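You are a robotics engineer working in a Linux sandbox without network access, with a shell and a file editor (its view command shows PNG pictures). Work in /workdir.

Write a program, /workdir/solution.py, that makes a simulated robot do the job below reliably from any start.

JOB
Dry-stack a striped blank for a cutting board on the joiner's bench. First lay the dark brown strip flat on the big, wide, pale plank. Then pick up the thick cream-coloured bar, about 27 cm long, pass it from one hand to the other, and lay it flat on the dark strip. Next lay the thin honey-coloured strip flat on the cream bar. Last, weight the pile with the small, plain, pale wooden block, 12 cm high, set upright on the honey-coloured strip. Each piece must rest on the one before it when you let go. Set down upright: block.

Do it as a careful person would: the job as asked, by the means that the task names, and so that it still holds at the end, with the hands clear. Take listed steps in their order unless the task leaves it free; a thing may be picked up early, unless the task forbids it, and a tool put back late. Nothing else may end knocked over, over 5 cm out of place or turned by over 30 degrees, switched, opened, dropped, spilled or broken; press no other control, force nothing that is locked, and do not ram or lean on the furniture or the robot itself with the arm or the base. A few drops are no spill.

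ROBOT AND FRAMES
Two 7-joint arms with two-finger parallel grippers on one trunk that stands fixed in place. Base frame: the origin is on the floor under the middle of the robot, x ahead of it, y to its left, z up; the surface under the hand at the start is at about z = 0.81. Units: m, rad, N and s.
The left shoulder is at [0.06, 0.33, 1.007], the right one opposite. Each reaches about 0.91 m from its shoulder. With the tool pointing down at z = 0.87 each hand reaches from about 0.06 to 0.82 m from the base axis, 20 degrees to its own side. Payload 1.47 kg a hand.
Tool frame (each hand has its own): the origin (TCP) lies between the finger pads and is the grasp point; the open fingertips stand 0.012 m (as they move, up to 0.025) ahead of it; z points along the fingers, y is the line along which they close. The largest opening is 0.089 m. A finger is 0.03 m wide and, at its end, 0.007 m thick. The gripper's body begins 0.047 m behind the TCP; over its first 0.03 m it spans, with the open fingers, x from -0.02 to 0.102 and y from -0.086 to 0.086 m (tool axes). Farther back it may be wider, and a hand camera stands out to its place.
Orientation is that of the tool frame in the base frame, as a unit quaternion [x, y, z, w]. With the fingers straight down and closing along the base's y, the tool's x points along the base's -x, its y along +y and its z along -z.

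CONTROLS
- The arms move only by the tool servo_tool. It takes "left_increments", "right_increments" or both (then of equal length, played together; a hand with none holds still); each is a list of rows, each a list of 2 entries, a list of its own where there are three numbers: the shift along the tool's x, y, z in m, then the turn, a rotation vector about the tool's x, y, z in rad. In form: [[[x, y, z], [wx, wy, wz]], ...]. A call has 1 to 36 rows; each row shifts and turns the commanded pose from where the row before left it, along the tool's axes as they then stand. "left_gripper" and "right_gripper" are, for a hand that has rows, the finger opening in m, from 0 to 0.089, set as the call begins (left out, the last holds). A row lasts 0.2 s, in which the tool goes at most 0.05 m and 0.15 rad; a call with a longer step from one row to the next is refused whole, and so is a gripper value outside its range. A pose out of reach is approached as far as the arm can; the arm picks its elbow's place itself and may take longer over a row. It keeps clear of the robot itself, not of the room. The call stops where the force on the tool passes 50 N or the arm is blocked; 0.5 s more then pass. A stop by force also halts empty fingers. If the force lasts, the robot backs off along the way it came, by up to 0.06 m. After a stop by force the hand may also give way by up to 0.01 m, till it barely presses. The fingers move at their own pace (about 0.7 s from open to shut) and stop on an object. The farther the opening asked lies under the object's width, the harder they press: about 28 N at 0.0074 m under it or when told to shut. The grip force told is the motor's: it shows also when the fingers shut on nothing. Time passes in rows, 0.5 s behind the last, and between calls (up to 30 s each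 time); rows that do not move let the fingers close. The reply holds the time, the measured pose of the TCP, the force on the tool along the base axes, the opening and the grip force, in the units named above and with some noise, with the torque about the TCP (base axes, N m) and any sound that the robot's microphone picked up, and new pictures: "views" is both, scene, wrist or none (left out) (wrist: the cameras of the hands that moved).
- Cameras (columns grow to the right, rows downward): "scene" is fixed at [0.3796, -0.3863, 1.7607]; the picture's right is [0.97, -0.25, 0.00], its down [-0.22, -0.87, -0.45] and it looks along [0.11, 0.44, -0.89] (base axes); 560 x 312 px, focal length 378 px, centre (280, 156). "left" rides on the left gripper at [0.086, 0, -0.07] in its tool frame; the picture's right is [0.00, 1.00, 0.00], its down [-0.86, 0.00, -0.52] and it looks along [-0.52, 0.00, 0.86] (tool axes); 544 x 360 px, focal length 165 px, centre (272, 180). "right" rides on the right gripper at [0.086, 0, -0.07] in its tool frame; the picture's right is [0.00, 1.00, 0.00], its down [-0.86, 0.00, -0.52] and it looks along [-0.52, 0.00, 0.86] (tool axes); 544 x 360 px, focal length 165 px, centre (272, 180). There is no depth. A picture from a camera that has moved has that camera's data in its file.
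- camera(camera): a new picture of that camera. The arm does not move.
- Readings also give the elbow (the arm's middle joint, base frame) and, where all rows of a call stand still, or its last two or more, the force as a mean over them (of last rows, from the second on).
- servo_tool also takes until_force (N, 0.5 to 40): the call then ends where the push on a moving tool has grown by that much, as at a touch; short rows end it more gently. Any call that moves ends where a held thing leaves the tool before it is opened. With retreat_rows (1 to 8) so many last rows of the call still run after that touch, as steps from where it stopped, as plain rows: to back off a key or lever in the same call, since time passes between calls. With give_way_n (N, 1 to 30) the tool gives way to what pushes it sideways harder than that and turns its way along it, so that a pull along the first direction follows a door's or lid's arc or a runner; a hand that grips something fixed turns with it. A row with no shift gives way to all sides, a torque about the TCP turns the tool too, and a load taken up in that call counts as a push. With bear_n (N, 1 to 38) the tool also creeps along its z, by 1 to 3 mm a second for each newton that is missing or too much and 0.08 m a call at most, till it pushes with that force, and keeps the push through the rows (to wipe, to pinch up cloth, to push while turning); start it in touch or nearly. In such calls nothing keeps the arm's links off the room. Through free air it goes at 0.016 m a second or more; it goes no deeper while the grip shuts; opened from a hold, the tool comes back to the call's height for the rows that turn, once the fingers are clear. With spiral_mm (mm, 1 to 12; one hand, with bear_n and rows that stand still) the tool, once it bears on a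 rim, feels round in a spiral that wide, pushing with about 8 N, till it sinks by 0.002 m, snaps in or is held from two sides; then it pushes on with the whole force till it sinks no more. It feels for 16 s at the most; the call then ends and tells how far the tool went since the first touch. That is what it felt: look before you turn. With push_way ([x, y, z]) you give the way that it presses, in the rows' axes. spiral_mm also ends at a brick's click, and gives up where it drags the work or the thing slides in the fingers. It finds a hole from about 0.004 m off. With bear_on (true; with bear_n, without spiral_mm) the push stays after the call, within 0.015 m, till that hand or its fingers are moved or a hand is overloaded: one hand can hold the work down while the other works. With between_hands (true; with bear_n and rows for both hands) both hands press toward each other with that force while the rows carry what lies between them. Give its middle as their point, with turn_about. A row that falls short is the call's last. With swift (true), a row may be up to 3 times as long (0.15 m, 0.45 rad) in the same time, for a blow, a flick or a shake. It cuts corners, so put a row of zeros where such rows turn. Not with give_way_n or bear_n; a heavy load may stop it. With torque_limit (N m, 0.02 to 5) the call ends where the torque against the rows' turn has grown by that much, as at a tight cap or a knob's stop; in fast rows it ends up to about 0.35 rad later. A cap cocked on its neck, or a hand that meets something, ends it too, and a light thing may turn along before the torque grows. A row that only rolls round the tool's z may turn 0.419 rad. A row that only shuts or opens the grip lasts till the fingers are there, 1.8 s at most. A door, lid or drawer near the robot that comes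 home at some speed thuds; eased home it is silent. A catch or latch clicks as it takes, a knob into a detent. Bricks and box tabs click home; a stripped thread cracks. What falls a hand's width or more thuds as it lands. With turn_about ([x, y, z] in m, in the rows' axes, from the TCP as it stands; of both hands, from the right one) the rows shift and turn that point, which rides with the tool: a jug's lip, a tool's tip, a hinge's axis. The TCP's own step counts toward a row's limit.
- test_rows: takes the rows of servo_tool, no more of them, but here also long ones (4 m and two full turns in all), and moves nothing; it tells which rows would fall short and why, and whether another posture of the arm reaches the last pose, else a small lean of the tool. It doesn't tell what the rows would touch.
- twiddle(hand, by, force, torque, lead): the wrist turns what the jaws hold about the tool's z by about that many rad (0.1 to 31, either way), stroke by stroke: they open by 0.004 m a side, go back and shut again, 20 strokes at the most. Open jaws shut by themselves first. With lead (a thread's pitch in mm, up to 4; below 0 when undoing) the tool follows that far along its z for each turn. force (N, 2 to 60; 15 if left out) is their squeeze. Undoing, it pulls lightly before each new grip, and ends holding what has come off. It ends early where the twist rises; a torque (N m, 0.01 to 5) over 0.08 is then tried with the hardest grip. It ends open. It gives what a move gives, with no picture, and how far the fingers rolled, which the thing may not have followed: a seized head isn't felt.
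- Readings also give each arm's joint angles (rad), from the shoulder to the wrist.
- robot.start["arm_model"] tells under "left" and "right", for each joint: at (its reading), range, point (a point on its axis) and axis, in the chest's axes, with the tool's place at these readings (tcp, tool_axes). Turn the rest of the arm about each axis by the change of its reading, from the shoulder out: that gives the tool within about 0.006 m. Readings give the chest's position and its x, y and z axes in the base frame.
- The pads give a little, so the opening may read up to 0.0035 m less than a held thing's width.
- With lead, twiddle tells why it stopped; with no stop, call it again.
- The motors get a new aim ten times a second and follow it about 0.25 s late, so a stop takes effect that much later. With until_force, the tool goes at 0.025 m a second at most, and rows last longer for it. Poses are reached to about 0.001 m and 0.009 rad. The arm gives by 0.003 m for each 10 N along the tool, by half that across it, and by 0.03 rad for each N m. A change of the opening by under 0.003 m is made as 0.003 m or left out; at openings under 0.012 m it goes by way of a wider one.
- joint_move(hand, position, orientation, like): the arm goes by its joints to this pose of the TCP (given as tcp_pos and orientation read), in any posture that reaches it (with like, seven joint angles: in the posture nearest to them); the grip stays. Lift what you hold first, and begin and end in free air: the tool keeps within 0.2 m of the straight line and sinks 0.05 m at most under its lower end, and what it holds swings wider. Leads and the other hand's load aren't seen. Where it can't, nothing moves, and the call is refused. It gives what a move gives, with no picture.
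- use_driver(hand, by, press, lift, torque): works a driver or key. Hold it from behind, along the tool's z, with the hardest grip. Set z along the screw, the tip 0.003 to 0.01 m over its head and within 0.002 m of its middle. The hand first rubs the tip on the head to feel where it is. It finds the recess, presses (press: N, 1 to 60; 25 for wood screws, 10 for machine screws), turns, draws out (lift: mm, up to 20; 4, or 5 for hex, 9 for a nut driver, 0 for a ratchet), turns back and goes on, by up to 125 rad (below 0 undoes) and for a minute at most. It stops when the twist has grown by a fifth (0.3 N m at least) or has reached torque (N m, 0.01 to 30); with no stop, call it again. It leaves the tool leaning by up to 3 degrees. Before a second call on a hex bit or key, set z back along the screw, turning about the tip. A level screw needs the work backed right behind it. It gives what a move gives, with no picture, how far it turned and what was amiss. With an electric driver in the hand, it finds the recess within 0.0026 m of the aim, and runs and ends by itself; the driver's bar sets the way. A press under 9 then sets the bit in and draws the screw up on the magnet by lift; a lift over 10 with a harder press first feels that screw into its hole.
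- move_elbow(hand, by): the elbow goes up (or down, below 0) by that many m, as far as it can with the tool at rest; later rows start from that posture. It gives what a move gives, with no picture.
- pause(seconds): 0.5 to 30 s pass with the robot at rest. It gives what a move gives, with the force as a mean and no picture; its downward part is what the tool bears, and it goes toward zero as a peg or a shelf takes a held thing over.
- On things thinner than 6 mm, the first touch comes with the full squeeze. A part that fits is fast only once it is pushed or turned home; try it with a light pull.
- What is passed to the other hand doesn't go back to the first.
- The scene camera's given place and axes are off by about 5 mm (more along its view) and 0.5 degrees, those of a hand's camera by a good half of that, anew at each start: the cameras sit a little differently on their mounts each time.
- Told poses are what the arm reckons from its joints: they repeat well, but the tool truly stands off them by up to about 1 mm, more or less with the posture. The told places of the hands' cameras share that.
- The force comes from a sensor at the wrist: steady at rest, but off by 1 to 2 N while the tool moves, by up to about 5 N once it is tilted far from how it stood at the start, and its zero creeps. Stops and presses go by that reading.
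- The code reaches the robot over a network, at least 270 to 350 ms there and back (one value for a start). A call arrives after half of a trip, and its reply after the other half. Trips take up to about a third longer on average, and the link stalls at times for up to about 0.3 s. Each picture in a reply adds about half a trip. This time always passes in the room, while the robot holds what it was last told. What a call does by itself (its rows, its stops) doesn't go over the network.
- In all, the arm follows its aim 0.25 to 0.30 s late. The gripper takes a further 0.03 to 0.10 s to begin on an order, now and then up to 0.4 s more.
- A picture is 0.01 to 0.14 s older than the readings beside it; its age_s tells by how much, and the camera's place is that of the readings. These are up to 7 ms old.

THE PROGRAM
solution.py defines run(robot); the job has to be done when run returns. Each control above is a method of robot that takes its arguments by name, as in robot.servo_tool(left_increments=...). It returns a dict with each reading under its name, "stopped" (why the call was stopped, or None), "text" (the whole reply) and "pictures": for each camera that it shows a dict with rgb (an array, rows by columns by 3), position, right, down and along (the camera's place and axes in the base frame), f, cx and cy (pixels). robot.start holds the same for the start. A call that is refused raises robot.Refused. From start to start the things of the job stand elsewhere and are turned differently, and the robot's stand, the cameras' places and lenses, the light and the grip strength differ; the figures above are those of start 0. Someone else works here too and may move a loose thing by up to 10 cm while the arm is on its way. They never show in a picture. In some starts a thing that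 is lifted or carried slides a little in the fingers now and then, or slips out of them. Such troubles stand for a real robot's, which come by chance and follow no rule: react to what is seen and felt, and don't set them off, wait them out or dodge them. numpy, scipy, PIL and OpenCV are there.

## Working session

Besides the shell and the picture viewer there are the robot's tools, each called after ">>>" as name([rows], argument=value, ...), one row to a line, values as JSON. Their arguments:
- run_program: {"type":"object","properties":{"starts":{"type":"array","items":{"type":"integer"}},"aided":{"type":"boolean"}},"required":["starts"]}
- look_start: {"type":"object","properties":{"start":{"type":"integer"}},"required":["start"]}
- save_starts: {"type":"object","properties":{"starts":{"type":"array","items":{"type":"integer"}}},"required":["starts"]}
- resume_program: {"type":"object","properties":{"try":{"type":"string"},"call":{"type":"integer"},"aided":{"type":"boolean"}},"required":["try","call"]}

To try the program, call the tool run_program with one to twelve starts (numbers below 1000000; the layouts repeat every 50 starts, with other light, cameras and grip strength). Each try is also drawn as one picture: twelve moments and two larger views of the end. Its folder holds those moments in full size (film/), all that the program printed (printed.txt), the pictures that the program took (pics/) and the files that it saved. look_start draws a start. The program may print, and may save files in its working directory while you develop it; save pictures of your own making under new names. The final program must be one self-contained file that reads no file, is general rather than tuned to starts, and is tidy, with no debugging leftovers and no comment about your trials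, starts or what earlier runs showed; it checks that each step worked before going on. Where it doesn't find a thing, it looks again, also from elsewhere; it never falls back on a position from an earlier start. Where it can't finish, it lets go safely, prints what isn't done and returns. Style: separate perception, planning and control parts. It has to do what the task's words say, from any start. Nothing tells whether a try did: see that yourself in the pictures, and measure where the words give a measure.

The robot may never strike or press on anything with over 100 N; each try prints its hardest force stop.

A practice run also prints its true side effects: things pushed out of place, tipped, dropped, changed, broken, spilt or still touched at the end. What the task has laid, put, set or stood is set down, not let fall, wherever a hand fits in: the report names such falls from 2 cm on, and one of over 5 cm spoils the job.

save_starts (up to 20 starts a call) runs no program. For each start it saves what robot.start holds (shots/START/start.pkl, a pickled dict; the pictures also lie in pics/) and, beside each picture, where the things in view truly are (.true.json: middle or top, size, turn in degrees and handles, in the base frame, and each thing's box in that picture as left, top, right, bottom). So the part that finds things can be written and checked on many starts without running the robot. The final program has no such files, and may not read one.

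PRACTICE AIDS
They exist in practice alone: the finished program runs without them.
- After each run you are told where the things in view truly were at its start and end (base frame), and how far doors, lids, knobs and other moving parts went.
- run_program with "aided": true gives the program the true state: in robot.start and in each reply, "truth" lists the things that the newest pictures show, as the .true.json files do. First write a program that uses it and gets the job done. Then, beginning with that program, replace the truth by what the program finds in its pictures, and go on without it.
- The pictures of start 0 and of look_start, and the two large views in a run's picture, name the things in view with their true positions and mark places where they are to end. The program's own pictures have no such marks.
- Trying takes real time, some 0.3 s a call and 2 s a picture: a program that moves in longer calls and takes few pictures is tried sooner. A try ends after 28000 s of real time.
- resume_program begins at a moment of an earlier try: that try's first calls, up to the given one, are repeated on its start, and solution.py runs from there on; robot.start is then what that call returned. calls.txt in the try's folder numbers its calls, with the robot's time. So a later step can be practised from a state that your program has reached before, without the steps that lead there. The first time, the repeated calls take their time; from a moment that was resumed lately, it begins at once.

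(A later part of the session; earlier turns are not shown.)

View /workdir/start0/pics/000_scene.png

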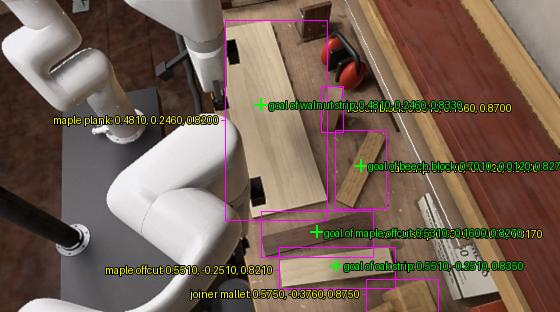

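```bash
cd /workdir && cat runs/006_start0/printed.txt; head -120 runs/006_start0/dev.txt | cut -c1-220
```

```text
Setback: the dark strip does not keep still.
Setback: the dark strip does not keep still.
Setback: the dark strip does not keep still.
Setback: the dark strip does not keep still.
Setback: the dark strip does not keep still.
Setback: the dark strip does not keep still.
Setback: the dark strip does not keep still.
Setback: the dark strip is not where it was.
Not done: dark strip, cream bar, honey strip, block
1  . l 6 {'left_gripper': 0.089} [0.4   0.27  1.101] F [ 0.  -0.3  0.1] op 0.0889 0N t2  
3  . l 5 {'left_gripper': 0.089} [0.47 0.26 1.09] F [-0.2  0.1  0. ] op 0.0889 0N t5  
5  . l 5 {'left_gripper': 0.089} [0.449 0.19  1.07 ] F [0.1 0.  0.2] op 0.0889 0N t7  
7  . l 22 {'left_gripper': 0.089} [0.5   0.201 1.04 ] F [-0.2  0.2  0.2] op 0.0889 0N t14  
9  . l 4 {'left_gripper': 0.089} [0.55 0.19 1.01] F [-0.1 -0.1  0. ] op 0.0889 0N t16  
11  . l 5 {'left_gripper': 0.089} [0.54 0.12 1.01] F [-0.3 -0.1  0. ] op 0.0889 0N t18  
13  . l 17 {'left_gripper': 0.089} [0.359 0.559 1.099] F [ 0.  -0.2  0.1] op 0.0889 0N t23  
14  . r 6 {'right_gripper': 0.089} [ 0.4  -0.27  1.1 ] F [ 0.2  0.  -0.2] op 0.0889 0N t25  
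16  . r 5 {'right_gripper': 0.089} [ 0.47 -0.26  1.09] F [ 0.3 -0.1  0.1] op 0.0889 0N t28  
18  . r 5 {'right_gripper': 0.089} [ 0.45  -0.189  1.07 ] F [0.1 0.2 0.1] op 0.0889 0N t30  
20  . r 22 {'right_gripper': 0.089} [ 0.5   -0.201  1.04 ] F [ 0.4 -0.2  0. ] op 0.0889 0N t36  
22  . r 4 {'right_gripper': 0.089} [ 0.55  -0.189  1.009] F [ 0.2 -0.1  0. ] op 0.0889 0N t38  
24  . r 4 {'right_gripper': 0.089} [ 0.54 -0.12  1.01] F [ 0.6 -0.2 -0.4] op 0.0889 0N t41  
26  . r 18 {'right_gripper': 0.089} [ 0.361 -0.381  1.101] F [ 0.2  0.4 -0.5] op 0.0889 0N t46  
26 find_pieces err(-0.5 -0.5 0.0 | -0.0) tilt 0.0/0 e0.60 t0.95 s1.00 =0.60; err(-0.6 -0.7 0.0 | 0.0) tilt 0.0/0 e0.52 t0.74 s1.00 =0.52; err(-0.8 -0.9 0.0 | 0.3) tilt 0.0/0 e0.56 t0.84 s1.00 =0.56; err(-1.1 -0.7 0.0 | -
26 plan_pick dark strip left 1.3 w50+34 off+0 lean24 camU [3.1s]
26 plan_pick dark strip right 1.0 w50+34 off+0 lean12 camT [0.6s]
27  . r 19  [ 0.505 -0.161  0.954] F [ 0.6  0.3 -0.5] op 0.0889 0N t79  
28 relocate dark strip 1v moved 1.0 err(-0.0 -1.3 0.0 | -0.2) tilt 0.0/0 e0.48 t0.27 s1.00 =0.27 [0.5s]
29  . r 8 {'right_gripper': np.float64(0.084)} [ 0.52  -0.162  0.892] F [ 0.5  0.4 -0.6] op 0.0839 0N t82  
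30 relocate dark strip 1v moved 140.0 err(171.0 -1.1 0.0 | 0.1) tilt 0.0/0 e0.41 t0.68 s0.43 =0.37 [0.3s]
31  . r 8  [ 0.506 -0.161  0.955] F [ 0.4  0.2 -0.4] op 0.0839 0N t86  
32  . r 19 {'right_gripper': 0.089} [ 0.36  -0.38   1.101] F [ 0.5  0.2 -0.5] op 0.0889 0N t90  
32 plan_pick dark strip left 1.8 w50+34 off+0 lean44 camT [1.4s]
32 plan_pick dark strip right 1.8 w50+34 off-20 lean34 camT [1.1s]
33  . r 19  [ 0.615 -0.162  0.938] F [0.8 0.1 0.1] op 0.0889 0N t98  
34 relocate dark strip 1v moved 140.0 err(-1.2 -1.2 0.0 | -0.1) tilt 0.0/0 e0.49 t0.13 s0.54 =0.21 [0.3s]
35  . r 19 {'right_gripper': 0.089} [ 0.36  -0.382  1.1  ] F [-0.2  0.2 -0.1] op 0.0889 0N t103  
35 plan_pick dark strip left 1.3 w50+34 off+0 lean24 camU [3.1s]
35 plan_pick dark strip right 1.0 w50+34 off+0 lean12 camT [0.6s]
36  . r 19  [ 0.505 -0.161  0.954] F [ 0.5  0.1 -0.5] op 0.0889 0N t112  
37 relocate dark strip 1v moved 1.7 err(0.5 -1.3 0.0 | -0.2) tilt 0.0/0 e0.49 t0.28 s1.00 =0.29 [0.3s]
38  . r 8 {'right_gripper': np.float64(0.084)} [ 0.52  -0.162  0.891] F [ 0.3  0.  -0.3] op 0.0839 0N t115  
39 relocate dark strip 1v moved 140.0 err(171.6 -1.4 0.0 | 0.1) tilt 0.0/0 e0.37 t0.58 s0.43 =0.31 [0.3s]
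40  . r 8  [ 0.506 -0.161  0.955] F [ 0.4  0.4 -0.6] op 0.0839 0N t118  
41  . r 19 {'right_gripper': 0.089} [ 0.36  -0.379  1.1  ] F [ 0.4  0.3 -0.2] op 0.0889 0N t123  
41 plan_pick dark strip left 1.8 w50+34 off+0 lean44 camT [1.9s]
41 plan_pick dark strip right 1.7 w50+34 off+0 lean34 camT [1.6s]
42  . r 19  [ 0.637 -0.162  0.941] F [ 0.6  0.2 -0.4] op 0.0889 0N t131  
43 relocate dark strip 1v moved 140.0 err(5.2 -0.8 0.0 | -0.1) tilt 0.0/0 e0.44 t0.10 s0.51 =0.18 [0.3s]
44  . r 19 {'right_gripper': 0.089} [ 0.358 -0.379  1.101] F [ 0.4  0.1 -0.4] op 0.0889 0N t137  
45  . l 3 {'left_gripper': 0.089} [0.36 0.56 1.1 ] F [-0.1  0.1 -0.1] op 0.0889 0N t138  
46  . r 3 {'right_gripper': 0.089} [ 0.36 -0.38  1.1 ] F [ 0.5  0.3 -0.2] op 0.0889 0N t140  
47  . l 11 {'left_gripper': 0.089} [0.4   0.27  1.099] F [ 0.3  0.  -0.2] op 0.0889 0N t143  
49  . l 5 {'left_gripper': 0.089} [0.47  0.26  1.091] F [ 0.  -0.1 -0.2] op 0.0889 0N t145  
51  . l 5 {'left_gripper': 0.089} [0.45  0.189 1.069] F [ 0.   0.1 -0.2] op 0.0889 0N t148  
53  . l 22 {'left_gripper': 0.089} [0.5   0.2   1.041] F [-0.1 -0.2 -0.1] op 0.0889 0N t154  
55  . l 4 {'left_gripper': 0.089} [0.55 0.19 1.01] F [0.  0.3 0.1] op 0.0889 0N t156  
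57  . l 5 {'left_gripper': 0.089} [0.539 0.12  1.01 ] F [-0.1 -0.2 -0.4] op 0.0889 0N t159  
59  . l 17 {'left_gripper': 0.089} [0.36  0.561 1.099] F [ 0.   0.4 -0.2] op 0.0889 0N t164  
60  . r 7 {'right_gripper': 0.089} [ 0.4  -0.27  1.1 ] F [ 0.2  0.2 -0.1] op 0.0889 0N t166  
62  . r 5 {'right_gripper': 0.089} [ 0.471 -0.26   1.09 ] F [ 0.7  0.4 -0.2] op 0.0889 0N t168  
64  . r 5 {'right_gripper': 0.089} [ 0.449 -0.189  1.07 ] F [ 0.6  0.5 -0.4] op 0.0889 0N t171  
66  . r 22 {'right_gripper': 0.089} [ 0.501 -0.2    1.041] F [ 0.6 -0.2 -0.5] op 0.0889 0N t177  
68  . r 4 {'right_gripper': 0.089} [ 0.551 -0.19   1.01 ] F [ 0.7  0.  -0.5] op 0.0889 0N t179  
70  . r 5 {'right_gripper': 0.089} [ 0.54 -0.12  1.01] F [ 0.3 -0.2 -0.4] op 0.0889 0N t182  
72  . r 18 {'right_gripper': 0.089} [ 0.36  -0.38   1.101] F [ 0.3  0.4 -0.4] op 0.0889 0N t187  
72 relocate plank 12v moved 0.4 err(-0.3 -0.7 0.0 | 0.0) tilt 0.0/0 e0.61 t0.95 s1.00 =0.61 [3.4s]
72 relocate block 12v moved 2.5 err(1.0 -0.4 0.0 | 1.9) tilt 0.0/0 e0.42 t0.94 s1.00 =0.42 [1.0s]
72 relocate honey strip 12v moved 0.3 err(-1.1 -0.9 0.0 | -0.1) tilt 0.0/0 e0.49 t0.94 s1.00 =0.49 [1.2s]
72 relocate cream bar 12v moved 0.3 err(-0.9 -0.6 0.0 | 0.3) tilt 0.0/0 e0.57 t0.88 s1.00 =0.57 [1.6s]
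72 relocate dark strip 12v moved 5.6 err(-0.4 -0.6 0.0 | -0.1) tilt 0.0/0 e0.52 t0.75 s1.00 =0.52 [1.8s]
72 plan_pick dark strip left 1.4 w50+34 off+0 lean24 camU [3.5s]
72 plan_pick dark strip right 1.0 w50+34 off+0 lean12 camT [0.6s]
73  . r 19  [ 0.505 -0.161  0.954] F [ 0.2  0.3 -0.4] op 0.0889 0N t204  
74 relocate dark strip 1v moved 0.9 err(0.3 -1.1 0.0 | -0.2) tilt 0.0/0 e0.47 t0.24 s1.00 =0.26 [0.3s]
75  . r 8 {'right_gripper': np.float64(0.084)} [ 0.519 -0.161  0.892] F [ 0.3  0.2 -0.4] op 0.0839 0N t208  
76 relocate dark strip 1v moved 140.0 err(171.0 -1.4 0.0 | 0.1) tilt 0.0/0 e0.40 t0.56 s0.41 =0.31 [0.4s]
77  . r 8  [ 0.507 -0.161  0.956] F [ 0.5  0.4 -0.4] op 0.0839 0N t211  
78  . r 19 {'right_gripper': 0.089} [ 0.361 -0.38   1.1  ] F [ 0.4  0.5 -0.4] op 0.0889 0N t216  
78 plan_pick dark strip left 1.8 w50+34 off+0 lean44 camT [1.6s]
78 plan_pick dark strip right 1.8 w50+34 off-20 lean34 camT [1.2s]
79  . r 19  [ 0.615 -0.161  0.939] F [ 0.4  0.1 -0.4] op 0.0889 0N t223  
80 relocate dark strip 1v moved 140.0 err(3.6 -0.7 0.0 | 0.0) tilt 0.0/0 e0.49 t0.13 s0.57 =0.21 [0.3s]
81  . r 19 {'right_gripper': 0.089} [ 0.36  -0.381  1.1  ] F [ 0.   0.4 -0.4] op 0.0889 0N t229  
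81 plan_pick dark strip left 1.4 w50+34 off+0 lean24 camU [3.7s]
81 plan_pick dark strip right 1.0 w50+34 off+0 lean12 camT [0.6s]
82  . r 19  [ 0.509 -0.161  0.954] F [ 0.3  0.5 -0.5] op 0.0889 0N t238  
83 relocate dark strip 1v moved 4.1 err(-0.3 -1.5 0.0 | -0.2) tilt 0.0/0 e0.49 t0.25 s1.00 =0.27 [0.5s]
84  . r 8 {'right_gripper': np.float64(0.084)} [ 0.519 -0.162  0.892] F [ 0.   0.3 -0.8] op 0.0839 0N t242  
85 relocate dark strip 1v moved 140.0 err(170.3 -1.0 0.0 | 0.3) tilt 0.0/0 e0.40 t0.58 s0.43 =0.33 [0.3s]
86  . r 8  [ 0.505 -0.161  0.955] F [ 0.   0.4 -0.5] op 0.0839 0N t245  
87  . r 19 {'right_gripper': 0.089} [ 0.36  -0.381  1.099] F [ 0.   0.7 -0.7] op 0.0889 0N t250  
87 plan_pick dark strip left 1.8 w50+34 off+0 lean44 camT [1.8s]
87 plan_pick dark strip right 1.7 w50+34 off+0 lean34 camT [1.4s]
88  . r 19  [ 0.634 -0.16   0.939] F [ 0.2  0.2 -0.6] op 0.0889 0N t258  
89 relocate dark strip 1v moved 140.0 err(5.0 -0.2 0.0 | -0.2) tilt 0.0/0 e0.48 t0.10 s0.51 =0.20 [0.3s]
90  . r 19 {'right_gripper': 0.089} [ 0.358 -0.378  1.1  ] F [ 0.1  0.3 -0.4] op 0.0889 0N t263  
91  . l 3 {'left_gripper': 0.089} [0.36 0.56 1.1 ] F [ 0.3 -0.3 -0.1] op 0.0889 0N t265  
92  . r 3 {'right_gripper': 0.089} [ 0.36 -0.38  1.1 ] F [ 0.   0.4 -0.4] op 0.0889 0N t266  
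93  . l 11 {'left_gripper': 0.089} [0.4   0.27  1.101] F [ 0.3 -0.4 -0.2] op 0.0889 0N t269  
95  . l 5 {'left_gripper': 0.089} [0.471 0.26  1.09 ] F [ 0.2 -0.3  0.1] op 0.0889 0N t272  
97  . l 5 {'left_gripper': 0.089} [0.45 0.19 1.07] F [ 0.4 -0.2  0. ] op 0.0889 0N t274  
99  . l 22 {'left_gripper': 0.089} [0.5  0.2  1.04] F [ 0.2 -0.3  0.1] op 0.0889 0N t280  
101  . l 4 {'left_gripper': 0.089} [0.551 0.19  1.011] F [ 0.2 -0.3  0. ] op 0.0889 0N t282  
103  . l 5 {'left_gripper': 0.089} [0.54  0.12  1.009] F [ 0.  -0.1 -0.1] op 0.0889 0N t285  
105  . l 17 {'left_gripper': 0.089} [0.362 0.56  1.1  ] F [ 0.4 -0.2 -0.1] op 0.0889 0N t290  
106  . r 7 {'right_gripper': 0.089} [ 0.4   -0.27   1.099] F [-0.1  0.5 -0.3] op 0.0889 0N t292  
108  . r 5 {'right_gripper': 0.089} [ 0.471 -0.26   1.09 ] F [-0.2  0.4 -0.4] op 0.0889 0N t295  
110  . r 5 {'right_gripper': 0.089} [ 0.449 -0.19   1.07 ] F [ 0.   0.7 -0.2] op 0.0889 0N t297  
112  . r 22 {'right_gripper': 0.089} [ 0.5   -0.2    1.039] F [ 0.4  0.5 -0.8] op 0.0889 0N t303  
114  . r 4 {'right_gripper': 0.089} [ 0.55  -0.191  1.01 ] F [ 0.3  0.  -0.6] op 0.0889 0N t305  
116  . r 5 {'right_gripper': 0.089} [ 0.541 -0.119  1.011] F [ 0.5  0.1 -0.3] op 0.0889 0N t308  
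118  . r 18 {'right_gripper': 0.089} [ 0.36  -0.38   1.101] F [ 0.   0.4 -0.5] op 0.0889 0N t313  
118 relocate plank 12v moved 0.2 err(-0.3 -0.9 0.0 | 0.0) tilt 0.0/0 e0.60 t0.94 s1.00 =0.60 [3.9s]
118 relocate block 12v moved 0.2 err(1.0 -0.4 0.0 | 1.7) tilt 0.0/0 e0.42 t0.94 s1.00 =0.42 [1.4s]
118 relocate honey strip 12v moved 0.2 err(-1.1 -1.1 0.0 | -0.2) tilt 0.0/0 e0.49 t0.94 s1.00 =0.49 [1.6s]
118 relocate cream bar 12v moved 0.1 err(-1.0 -0.7 0.0 | 0.3) tilt 0.0/0 e0.57 t0.88 s1.00 =0.57 [1.9s]
118 relocate dark strip 12v moved 5.5 err(-0.5 -0.7 0.0 | -0.0) tilt 0.0/0 e0.51 t0.74 s1.00 =0.51 [1.5s]
118 plan_pick dark strip left 1.4 w50+34 off+0 lean24 camU [4.6s]
118 plan_pick dark strip right 1.0 w50+34 off+0 lean12 camT [0.7s]
119  . r 19  [ 0.506 -0.161  0.955] F [-0.1  0.2 -0.1] op 0.0889 0N t333  
120 relocate dark strip 1v moved 0.7 err(-0.8 -1.3 0.0 | -0.2) tilt 0.0/0 e0.49 t0.24 s1.00 =0.27 [0.3s]
121  . r 8 {'right_gripper': np.float64(0.084)} [ 0.519 -0.162  0.892] F [ 0.2  0.7 -0.2] op 0.0839 0N t336  
122 relocate dark strip 1v moved 140.0 err(170.1 -1.4 0.0 | 0.1) tilt 0.0/0 e0.35 t0.44 s0.43 =0.24 [0.4s]
123  . r 8  [ 0.505 -0.161  0.956] F [ 0.1  0.3 -0.4] op 0.0839 0N t340  
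124  . r 19 {'right_gripper': 0.089} [ 0.36  -0.381  1.098] F [-0.1  0.6 -0.2] op 0.0889 0N t345  
124 plan_pick dark strip left 1.8 w50+34 off+0 lean44 camT [2.1s]
124 plan_pick dark strip right 1.8 w50+34 off-20 lean34 camT [1.3s]
125  . r 19  [ 0.613 -0.161  0.938] F [-0.2  0.2 -0.5] op 0.0889 0N t353  
```

```bash
cd /workdir && cat runs/006_start16/printed.txt; head -190 runs/006_start16/dev.txt | tail -165 | cut -c1-200
```

```text
Setback: the dark strip is not where it was.
Setback: there is no clear way to take the dark strip.
Setback: there is no clear way to take the dark strip.
Setback: the dark strip does not keep still.
The dark strip is laid.
The cream bar is laid.
The honey strip is laid.
Setback: there is no clear way to take the block.
solution.py:524: RuntimeWarning: Mean of empty slice.
  return Evidence(shares @ (sums / (counts + 1)) / (shares.sum() + 1e-9), tints.sum() / (len(tints) + 1), seen.mean())
numpy/_core/_methods.py:144: RuntimeWarning: invalid value encountered in scalar divide
  ret = ret.dtype.type(ret / rcount)
Setback: there is no clear way to take the block.
Setback: there is no clear way to take the block.
Setback: the block is not where it was.
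Not done: block
34 plan_pick dark strip left 1.4 w50+34 off+0 lean24 camU [2.7s]
34 plan_pick dark strip right 1.2 w50+34 off-20 lean12 camT [1.1s]
35  . r 18  [ 0.56  -0.151  0.954] F [-0.3  0.   0. ] op 0.0888 0N t103  
36 relocate dark strip 1v moved 140.0 err(-1.5 -1.1 0.0 | 0.3) tilt 0.0/0 e0.43 t0.09 s1.00 =0.17 [0.3s]
37  . r 1 {'right_gripper': 0.089} [ 0.559 -0.152  0.954] F [-0.2  0.1  0.2] op 0.0888 0N t105  
38  . r 8  [ 0.545 -0.153  1.024] F [-0.1  0.1  0. ] op 0.0888 0N t108  
39  . l 3 {'left_gripper': 0.089} [0.36 0.56 1.1 ] F [-0.3  0.1 -0.1] op 0.0888 0N t109  
40  . r 20 {'right_gripper': 0.089} [ 0.36 -0.38  1.1 ] F [-0.2  0.1  0. ] op 0.0888 0N t114  
41  . l 11 {'left_gripper': 0.089} [0.4   0.27  1.101] F [-0.3  0.2 -0.2] op 0.0888 0N t117  
43  . l 5 {'left_gripper': 0.089} [0.47 0.26 1.09] F [-0.5  0.2  0. ] op 0.0888 0N t120  
45  . l 5 {'left_gripper': 0.089} [0.45 0.19 1.07] F [ 0.2 -0.1 -0.3] op 0.0888 0N t122  
47  . l 22 {'left_gripper': 0.089} [0.5  0.2  1.04] F [ 0.1  0.8 -0.6] op 0.0888 0N t128  
49  . l 4 {'left_gripper': 0.089} [0.55 0.19 1.01] F [ 0.1  0.6 -0.6] op 0.0888 0N t131  
51  . l 5 {'left_gripper': 0.089} [0.54 0.12 1.01] F [ 0.5  0.9 -0.5] op 0.0888 0N t133  
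53  . l 17 {'left_gripper': 0.089} [0.36  0.559 1.101] F [ 0.1  0.  -0.6] op 0.0888 0N t138  
54  . r 7 {'right_gripper': 0.089} [ 0.399 -0.27   1.1  ] F [-0.3  0.   0.1] op 0.0888 0N t140  
56  . r 5 {'right_gripper': 0.089} [ 0.471 -0.26   1.09 ] F [-0.5  0.3  0.1] op 0.0888 0N t143  
58  . r 5 {'right_gripper': 0.089} [ 0.45  -0.19   1.069] F [-0.3  0.   0.3] op 0.0888 0N t146  
60  . r 22 {'right_gripper': 0.089} [ 0.5   -0.199  1.041] F [-0.4  0.4  0. ] op 0.0888 0N t152  
62  . r 4 {'right_gripper': 0.089} [ 0.55  -0.191  1.009] F [-0.3 -0.1  0.1] op 0.0888 0N t154  
64  . r 5 {'right_gripper': 0.089} [ 0.541 -0.12   1.01 ] F [-0.2  0.1  0. ] op 0.0888 0N t157  
66  . r 18 {'right_gripper': 0.089} [ 0.359 -0.38   1.1  ] F [-0.2  0.1  0. ] op 0.0888 0N t162  
66 relocate plank 12v moved 0.4 err(1.5 -0.8 0.0 | 0.3) tilt 0.0/0 e0.62 t0.94 s0.90 =0.62 [2.5s]
66 relocate block 12v moved 0.2 err(-0.1 -0.8 0.0 | 0.8) tilt 0.0/0 e0.45 t0.94 s1.00 =0.45 [1.0s]
66 relocate honey strip 12v moved 0.3 err(-0.3 -1.2 0.0 | 0.3) tilt 0.0/0 e0.53 t0.94 s1.00 =0.53 [1.3s]
66 relocate cream bar 12v moved 0.3 err(-0.0 -0.5 0.0 | -0.2) tilt 0.0/0 e0.57 t0.95 s1.00 =0.57 [1.3s]
66 relocate dark strip 12v moved 140.0 err(0.0 -0.1 0.0 | 0.2) tilt 0.0/0 e0.51 t0.70 s1.00 =0.51 [1.2s]
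66 plan_pick dark strip left 1.2 w50+34 off+0 lean0 cam- [2.7s]
66 plan_pick dark strip right 1.0 w50+34 off+0 lean0 cam- [0.7s]
67  . r 18  [ 0.458 -0.164  0.953] F [-0.2 -0.1  0.3] op 0.0888 0N t177  
68 relocate dark strip 1v moved 1.3 err(-0.1 -1.3 0.0 | 0.3) tilt 0.0/0 e0.51 t0.23 s0.86 =0.27 [0.3s]
69  . r 8 {'right_gripper': np.float64(0.084)} [ 0.459 -0.164  0.89 ] F [-0.2  0.1  0.3] op 0.0840 0N t181  
70 relocate dark strip 1v moved 140.0 err(173.5 18.5 0.0 | 0.6) tilt 0.0/0 e0.41 t0.58 s0.35 =0.31 [0.5s]
71  . r 8  [ 0.459 -0.164  0.956] F [-0.1  0.   0.1] op 0.0840 0N t184  
72  . r 18 {'right_gripper': 0.089} [ 0.361 -0.381  1.1  ] F [-0.1  0.2 -0.1] op 0.0888 0N t189  
72 plan_pick dark strip left 1.6 w50+34 off-20 lean24 camU [2.1s]
72 plan_pick dark strip right 1.6 w50+34 off-20 lean24 camT [1.2s]
73  . r 18  [ 0.566 -0.152  0.95 ] F [-0.2 -0.2  0.5] op 0.0888 0N t197  
74 relocate dark strip 1v moved 112.4 err(281.5 42.4 0.0 | 11.2) tilt 0.0/0 e0.32 t0.32 s0.64 =0.20 [0.3s]
75  . r 18 {'right_gripper': 0.089} [ 0.358 -0.381  1.099] F [-0.2  0.1 -0.1] op 0.0888 0N t202  
75 plan_pick dark strip left 25.0 None [0.5s]
75 plan_pick dark strip right 25.0 None [0.5s]
76  . l 3 {'left_gripper': 0.089} [0.36 0.56 1.1 ] F [ 0.  -0.2 -0.2] op 0.0888 0N t204  
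77  . r 3 {'right_gripper': 0.089} [ 0.36 -0.38  1.1 ] F [-0.1 -0.1  0.1] op 0.0888 0N t206  
78  . l 11 {'left_gripper': 0.089} [0.4  0.27 1.1 ] F [-0.2  0.1 -0.3] op 0.0888 0N t209  
80  . l 5 {'left_gripper': 0.089} [0.47 0.26 1.09] F [-0.3  0.4  0. ] op 0.0888 0N t212  
82  . l 5 {'left_gripper': 0.089} [0.45  0.19  1.071] F [0.1 0.2 0.1] op 0.0888 0N t215  
84  . l 22 {'left_gripper': 0.089} [0.5  0.2  1.04] F [ 0.6  0.5 -0.7] op 0.0888 0N t221  
86  . l 4 {'left_gripper': 0.089} [0.55 0.19 1.01] F [ 0.5  0.5 -0.2] op 0.0888 0N t223  
88  . l 5 {'left_gripper': 0.089} [0.54  0.119 1.009] F [ 0.5  0.7 -0.5] op 0.0888 0N t226  
90  . l 17 {'left_gripper': 0.089} [0.36  0.561 1.101] F [-0.1  0.  -0.1] op 0.0888 0N t230  
91  . r 7 {'right_gripper': 0.089} [ 0.4  -0.27  1.1 ] F [-0.2 -0.5 -0.1] op 0.0888 0N t233  
93  . r 5 {'right_gripper': 0.089} [ 0.47 -0.26  1.09] F [-0.1 -0.3 -0.1] op 0.0888 0N t235  
95  . r 5 {'right_gripper': 0.089} [ 0.451 -0.19   1.07 ] F [ 0.1 -0.3  0.1] op 0.0888 0N t238  
97  . r 22 {'right_gripper': 0.089} [ 0.5   -0.201  1.04 ] F [ 0.   0.  -0.1] op 0.0888 0N t244  
99  . r 4 {'right_gripper': 0.089} [ 0.55  -0.19   1.011] F [-0.3 -0.3 -0.1] op 0.0888 0N t246  
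101  . r 5 {'right_gripper': 0.089} [ 0.54 -0.12  1.01] F [-0.1 -0.3 -0.2] op 0.0888 0N t249  
103  . r 18 {'right_gripper': 0.089} [ 0.36 -0.38  1.1 ] F [ 0.  -0.4  0.1] op 0.0888 0N t254  
103 relocate plank 12v moved 0.1 err(1.5 -0.9 0.0 | 0.3) tilt 0.0/0 e0.62 t0.94 s0.91 =0.62 [2.5s]
103 relocate block 12v moved 0.1 err(-0.0 -0.7 0.0 | 0.7) tilt 0.0/0 e0.46 t0.93 s1.00 =0.46 [1.0s]
103 relocate honey strip 12v moved 0.2 err(-0.2 -1.3 0.0 | 0.3) tilt 0.0/0 e0.52 t0.94 s1.00 =0.52 [1.2s]
103 relocate cream bar 12v moved 0.1 err(-0.1 -0.7 0.0 | -0.2) tilt 0.0/0 e0.56 t0.94 s1.00 =0.56 [1.2s]
103 relocate dark strip 12v moved 23.7 err(304.0 49.6 0.0 | 11.3) tilt 0.0/0 e0.23 t0.18 s1.00 =0.11 [1.2s]
103 find_fallen dark strip err(0.1 -0.1 0.0 | 0.2) tilt 0.0/0 e0.51 t0.70 s1.00 =0.51 [4.5s]
103 plan_pick dark strip left 1.2 w50+34 off+0 lean12 camU [2.6s]
103 plan_pick dark strip right 1.0 w50+34 off+0 lean0 cam- [0.6s]
104  . r 18  [ 0.459 -0.164  0.953] F [-0.2 -0.3  0.2] op 0.0888 0N t273  
105 relocate dark strip 1v moved 1.3 err(-0.4 -1.3 0.0 | 0.3) tilt 0.0/0 e0.52 t0.23 s1.00 =0.27 [0.3s]
106  . r 8 {'right_gripper': np.float64(0.084)} [ 0.459 -0.164  0.89 ] F [-0.2 -0.6  0.2] op 0.0840 0N t277  
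107 relocate dark strip 1v moved 6.6 err(-6.9 -2.1 0.0 | 0.3) tilt 0.0/0 e0.51 t0.09 s0.84 =0.20 [0.3s]
108  . r 16 {'until_force': 5.0} [ 0.452 -0.165  0.835] F [-0.2 -0.3  0.1] op 0.0840 0N t282  
109 relocate dark strip 1v moved 140.0 err(146.5 14.9 0.0 | 0.3) tilt 0.0/0 e0.50 t0.37 s0.38 =0.30 [0.3s]
110  . r 13  [ 0.452 -0.165  0.956] F [-0.3 -0.1 -0.1] op 0.0840 0N t286  
111  . r 18 {'right_gripper': 0.089} [ 0.361 -0.38   1.1  ] F [ 0.  -0.6 -0.3] op 0.0888 0N t291  
111 plan_pick dark strip left 1.4 w50+34 off+0 lean24 camU [2.9s]
111 plan_pick dark strip right 1.3 w50+34 off-20 lean12 camT [1.7s]
112  . r 18  [ 0.56  -0.153  0.955] F [-0.1 -0.3  0.2] op 0.0888 0N t300  
113 relocate dark strip 1v moved 133.3 err(276.1 40.5 0.0 | 11.2) tilt 0.0/0 e0.28 t0.33 s0.50 =0.18 [0.4s]
114  . r 18 {'right_gripper': 0.089} [ 0.36  -0.38   1.099] F [-0.1 -0.1  0. ] op 0.0888 0N t305  
114 plan_pick dark strip left 25.0 None [0.4s]
114 plan_pick dark strip right 25.0 None [0.3s]
115  . l 3 {'left_gripper': 0.089} [0.36 0.56 1.1 ] F [-0.1  0.1 -0.4] op 0.0888 0N t308  
116  . r 3 {'right_gripper': 0.089} [ 0.36  -0.38   1.101] F [ 0.  -0.3 -0.2] op 0.0888 0N t309  
117  . l 11 {'left_gripper': 0.089} [0.4  0.27 1.1 ] F [-0.1  0.1 -0.4] op 0.0888 0N t312  
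119  . l 5 {'left_gripper': 0.089} [0.47  0.26  1.089] F [ 0.1 -0.2 -0.3] op 0.0888 0N t315  
121  . l 5 {'left_gripper': 0.089} [0.449 0.189 1.071] F [ 0.2 -0.1 -0.4] op 0.0888 0N t318  
123  . l 22 {'left_gripper': 0.089} [0.501 0.2   1.04 ] F [ 0.6  0.7 -0.6] op 0.0888 0N t323  
125  . l 4 {'left_gripper': 0.089} [0.55 0.19 1.01] F [ 0.5  0.4 -0.5] op 0.0888 0N t326  
127  . l 5 {'left_gripper': 0.089} [0.54 0.12 1.01] F [ 0.8  0.6 -0.7] op 0.0888 0N t328  
129  . l 17 {'left_gripper': 0.089} [0.358 0.559 1.1  ] F [ 0.4 -0.2 -0.6] op 0.0888 0N t333  
130  . r 7 {'right_gripper': 0.089} [ 0.4  -0.27  1.1 ] F [-0.1 -0.3  0.3] op 0.0888 0N t336  
132  . r 5 {'right_gripper': 0.089} [ 0.471 -0.261  1.09 ] F [-0.2 -0.4  0.2] op 0.0888 0N t338  
134  . r 5 {'right_gripper': 0.089} [ 0.449 -0.19   1.07 ] F [-0.2 -0.3  0.3] op 0.0888 0N t340  
136  . r 22 {'right_gripper': 0.089} [ 0.5   -0.2    1.041] F [-0.3 -0.1  0.1] op 0.0888 0N t346  
138  . r 4 {'right_gripper': 0.089} [ 0.55 -0.19  1.01] F [-0.4 -0.2  0.2] op 0.0888 0N t349  
140  . r 5 {'right_gripper': 0.089} [ 0.54  -0.12   1.011] F [ 0.  -0.3  0.2] op 0.0888 0N t351  
142  . r 18 {'right_gripper': 0.089} [ 0.36  -0.38   1.099] F [-0.2 -0.1  0.1] op 0.0888 0N t356  
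142 relocate plank 12v moved 0.1 err(1.5 -0.9 0.0 | 0.3) tilt 0.0/0 e0.63 t0.94 s0.91 =0.63 [2.7s]
142 relocate block 12v moved 0.0 err(0.0 -0.7 0.0 | 0.7) tilt 0.0/0 e0.46 t0.93 s1.00 =0.46 [1.0s]
142 relocate honey strip 12v moved 0.2 err(-0.1 -1.2 0.0 | 0.3) tilt 0.0/0 e0.52 t0.94 s1.00 =0.52 [1.2s]
142 relocate cream bar 12v moved 0.1 err(-0.0 -0.6 0.0 | -0.2) tilt 0.0/0 e0.57 t0.95 s1.00 =0.57 [1.2s]
142 relocate dark strip 12v moved 147.3 err(0.1 0.1 0.0 | 0.2) tilt 0.0/0 e0.51 t0.69 s1.00 =0.50 [1.2s]
142 plan_pick dark strip left 1.2 w50+34 off+0 lean12 camU [3.7s]
142 plan_pick dark strip right 1.0 w50+34 off+0 lean0 cam- [0.9s]
143  . r 18  [ 0.46  -0.163  0.954] F [-0.1 -0.4  0.3] op 0.0888 0N t373  
144 relocate dark strip 1v moved 1.6 err(-0.1 -1.4 0.0 | 0.3) tilt 0.0/0 e0.52 t0.23 s0.86 =0.27 [0.3s]
145  . r 8 {'right_gripper': np.float64(0.084)} [ 0.458 -0.165  0.89 ] F [ 0.  -0.4  0.4] op 0.0840 0N t376  
146 relocate dark strip 1v moved 9.1 err(-9.2 -2.3 0.0 | 0.4) tilt 0.0/0 e0.51 t0.10 s0.86 =0.21 [0.3s]
147  . r 8  [ 0.459 -0.165  0.955] F [-0.1 -0.1  0. ] op 0.0840 0N t380  
148  . r 18 {'right_gripper': 0.089} [ 0.36  -0.38   1.101] F [-0.3 -0.3  0.3] op 0.0888 0N t384  
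148 plan_pick dark strip left 1.2 w50+34 off+0 lean12 camU [4.1s]
148 plan_pick dark strip right 1.0 w50+34 off+0 lean0 cam- [0.9s]
149  . r 18  [ 0.449 -0.166  0.954] F [-0.2 -0.4  0.4] op 0.0888 0N t394  
150 relocate dark strip 1v moved 118.1 err(108.2 10.7 0.0 | 0.4) tilt 0.0/0 e0.39 t0.44 s0.54 =0.29 [0.3s]
151  . r 18 {'right_gripper': 0.089} [ 0.36  -0.381  1.099] F [-0.2 -0.1  0.1] op 0.0888 0N t399  
151 plan_pick dark strip left 1.4 w50+34 off+0 lean12 camU [3.5s]
151 plan_pick dark strip right 1.1 w50+34 off+0 lean12 camT [0.9s]
152  . r 18  [ 0.544 -0.156  0.955] F [-0.3 -0.6  0. ] op 0.0888 0N t408  
153 relocate dark strip 1v moved 109.9 err(-1.0 -1.1 0.0 | 0.4) tilt 0.0/0 e0.46 t0.10 s1.00 =0.18 [0.3s]
154  . r 18 {'right_gripper': 0.089} [ 0.359 -0.379  1.1  ] F [-0.1 -0.2  0.1] op 0.0888 0N t414  
154 plan_pick dark strip left 1.2 w50+34 off+0 lean12 camU [3.0s]
154 plan_pick dark strip right 1.0 w50+34 off+0 lean0 cam- [0.6s]
155  . r 18  [ 0.458 -0.164  0.954] F [-0.4 -0.5  0.2] op 0.0888 0N t422  
156 relocate dark strip 1v moved 0.8 err(-0.3 -1.3 0.0 | 0.3) tilt 0.0/0 e0.49 t0.23 s0.86 =0.26 [0.6s]
157  . r 8 {'right_gripper': np.float64(0.084)} [ 0.459 -0.164  0.89 ] F [-0.2 -0.4  0.3] op 0.0840 0N t425  
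158 relocate dark strip 1v moved 7.0 err(-7.2 -2.2 0.0 | 0.4) tilt 0.0/0 e0.54 t0.11 s0.85 =0.22 [0.3s]
159  . r 16 {'until_force': 5.0} [ 0.451 -0.165  0.836] F [ 0.  -0.4  0.2] op 0.0840 0N t430  
160 relocate dark strip 1v moved 140.0 err(145.9 15.0 0.0 | 0.3) tilt 0.0/0 e0.47 t0.26 s0.38 =0.23 [0.3s]
161  . r 12  [ 0.453 -0.166  0.956] F [-0.1 -0.4  0.1] op 0.0840 0N t435  
162  . r 18 {'right_gripper': 0.089} [ 0.36  -0.378  1.1  ] F [-0.3 -0.5  0.1] op 0.0888 0N t439  
163  . l 3 {'left_gripper': 0.089} [0.36 0.56 1.1 ] F [-0.2 -0.1 -0.5] op 0.0888 0N t441  
164  . r 3 {'right_gripper': 0.089} [ 0.36  -0.381  1.1  ] F [-0.3 -0.3  0.3] op 0.0888 0N t442  
165  . l 11 {'left_gripper': 0.089} [0.4   0.27  1.101] F [-0.3  0.  -0.4] op 0.0888 0N t445  
167  . l 5 {'left_gripper': 0.089} [0.47 0.26 1.09] F [-0.2  0.  -0.2] op 0.0888 0N t448  
169  . l 5 {'left_gripper': 0.089} [0.45 0.19 1.07] F [-0.1 -0.1 -0.4] op 0.0888 0N t450  
171  . l 22 {'left_gripper': 0.089} [0.5   0.201 1.041] F [ 0.3  0.6 -0.8] op 0.0888 0N t456  
173  . l 4 {'left_gripper': 0.089} [0.551 0.19  1.009] F [ 0.4  0.4 -0.7] op 0.0888 0N t459  
175  . l 5 {'left_gripper': 0.089} [0.54  0.12  1.011] F [ 0.4  0.8 -0.7] op 0.0888 0N t461  
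177  . l 17 {'left_gripper': 0.089} [0.358 0.561 1.097] F [ 0.3  0.  -0.6] op 0.0888 0N t466  
178  . r 7 {'right_gripper': 0.089} [ 0.4  -0.27  1.1 ] F [-0.2 -0.8  0. ] op 0.0888 0N t469  
180  . r 5 {'right_gripper': 0.089} [ 0.47 -0.26  1.09] F [ 0.  -0.6  0.3] op 0.0888 0N t471  
182  . r 5 {'right_gripper': 0.089} [ 0.45  -0.189  1.069] F [-0.1 -0.5  0.3] op 0.0888 0N t474  
184  . r 22 {'right_gripper': 0.089} [ 0.5  -0.2   1.04] F [-0.3 -0.6  0.1] op 0.0888 0N t480  
186  . r 4 {'right_gripper': 0.089} [ 0.551 -0.191  1.011] F [-0.2 -0.6  0.2] op 0.0888 0N t482  
188  . r 5 {'right_gripper': 0.089} [ 0.539 -0.12   1.01 ] F [ 0.1 -0.6  0. ] op 0.0888 0N t485  
190  . r 18 {'right_gripper': 0.089} [ 0.36  -0.381  1.099] F [-0.1 -0.5  0.4] op 0.0888 0N t490  
190 relocate plank 12v moved 0.0 err(1.5 -0.9 0.0 | 0.3) tilt 0.0/0 e0.62 t0.93 s0.91 =0.62 [4.0s]
190 relocate block 12v moved 0.1 err(0.1 -0.7 0.0 | 0.7) tilt 0.0/0 e0.45 t0.94 s1.00 =0.45 [1.6s]
190 relocate honey strip 12v moved 0.2 err(-0.3 -1.1 0.0 | 0.3) tilt 0.0/0 e0.53 t0.94 s1.00 =0.53 [1.4s]
190 relocate cream bar 12v moved 0.1 err(0.0 -0.6 0.0 | -0.2) tilt 0.0/0 e0.56 t0.95 s1.00 =0.56 [1.5s]
190 relocate dark strip 12v moved 140.0 err(0.1 0.0 0.0 | 0.2) tilt 0.0/0 e0.51 t0.71 s1.00 =0.51 [1.7s]
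190 plan_pick dark strip left 1.3 w50+34 off+0 lean12 camU [5.7s]
190 plan_pick dark strip right 1.0 w50+34 off+0 lean0 cam- [0.9s]
191  . r 18  [ 0.46  -0.163  0.956] F [-0.2 -0.7  0.3] op 0.0888 0N t511  
192 relocate dark strip 1v moved 1.6 err(-0.5 -1.5 0.0 | 0.3) tilt 0.0/0 e0.52 t0.23 s1.00 =0.28 [0.7s]
193  . r 8 {'right_gripper': np.float64(0.084)} [ 0.458 -0.165  0.89 ] F [-0.1 -0.4  0.6] op 0.0840 0N t515  
194 relocate dark strip 1v moved 7.4 err(-7.8 -2.3 0.0 | 0.4) tilt 0.0/0 e0.53 t0.12 s0.85 =0.22 [0.6s]
195  . r 16 {'until_force': 5.0} [ 0.452 -0.165  0.835] F [-0.2 -0.3  0.3] op 0.0840 0N t520  
196 relocate dark strip 1v moved 0.2 err(-7.8 -2.1 0.0 | 0.4) tilt 0.0/0 e0.50 t0.06 s0.59 =0.18 [0.7s]
197  . r 1 {'right_gripper': 0.035} [ 0.452 -0.166  0.836] F [-0.2 -0.5  0.3] op 0.0500 28N t523  
198  . r 8  [ 0.452 -0.166  0.871] F [-0.2 -0.5 -1. ] op 0.0500 29N t526  
199 check_grip right err(-8.2 -1.7 -0.6 | -0.5) tilt 0.5/0 e0.59 t0.05 s0.43 =0.19 [0.0s]
199 plan_put 0.4 [0.1s]
200  . r 18  [0.318 0.198 0.9  ] F [-0.1 -0.5 -0.9] op 0.0500 28N t531  
202 check_grip right err(-1.6 -8.0 0.4 | 0.1) tilt 0.4/0 e0.71 t0.49 s0.43 =0.53 [0.1s]
```

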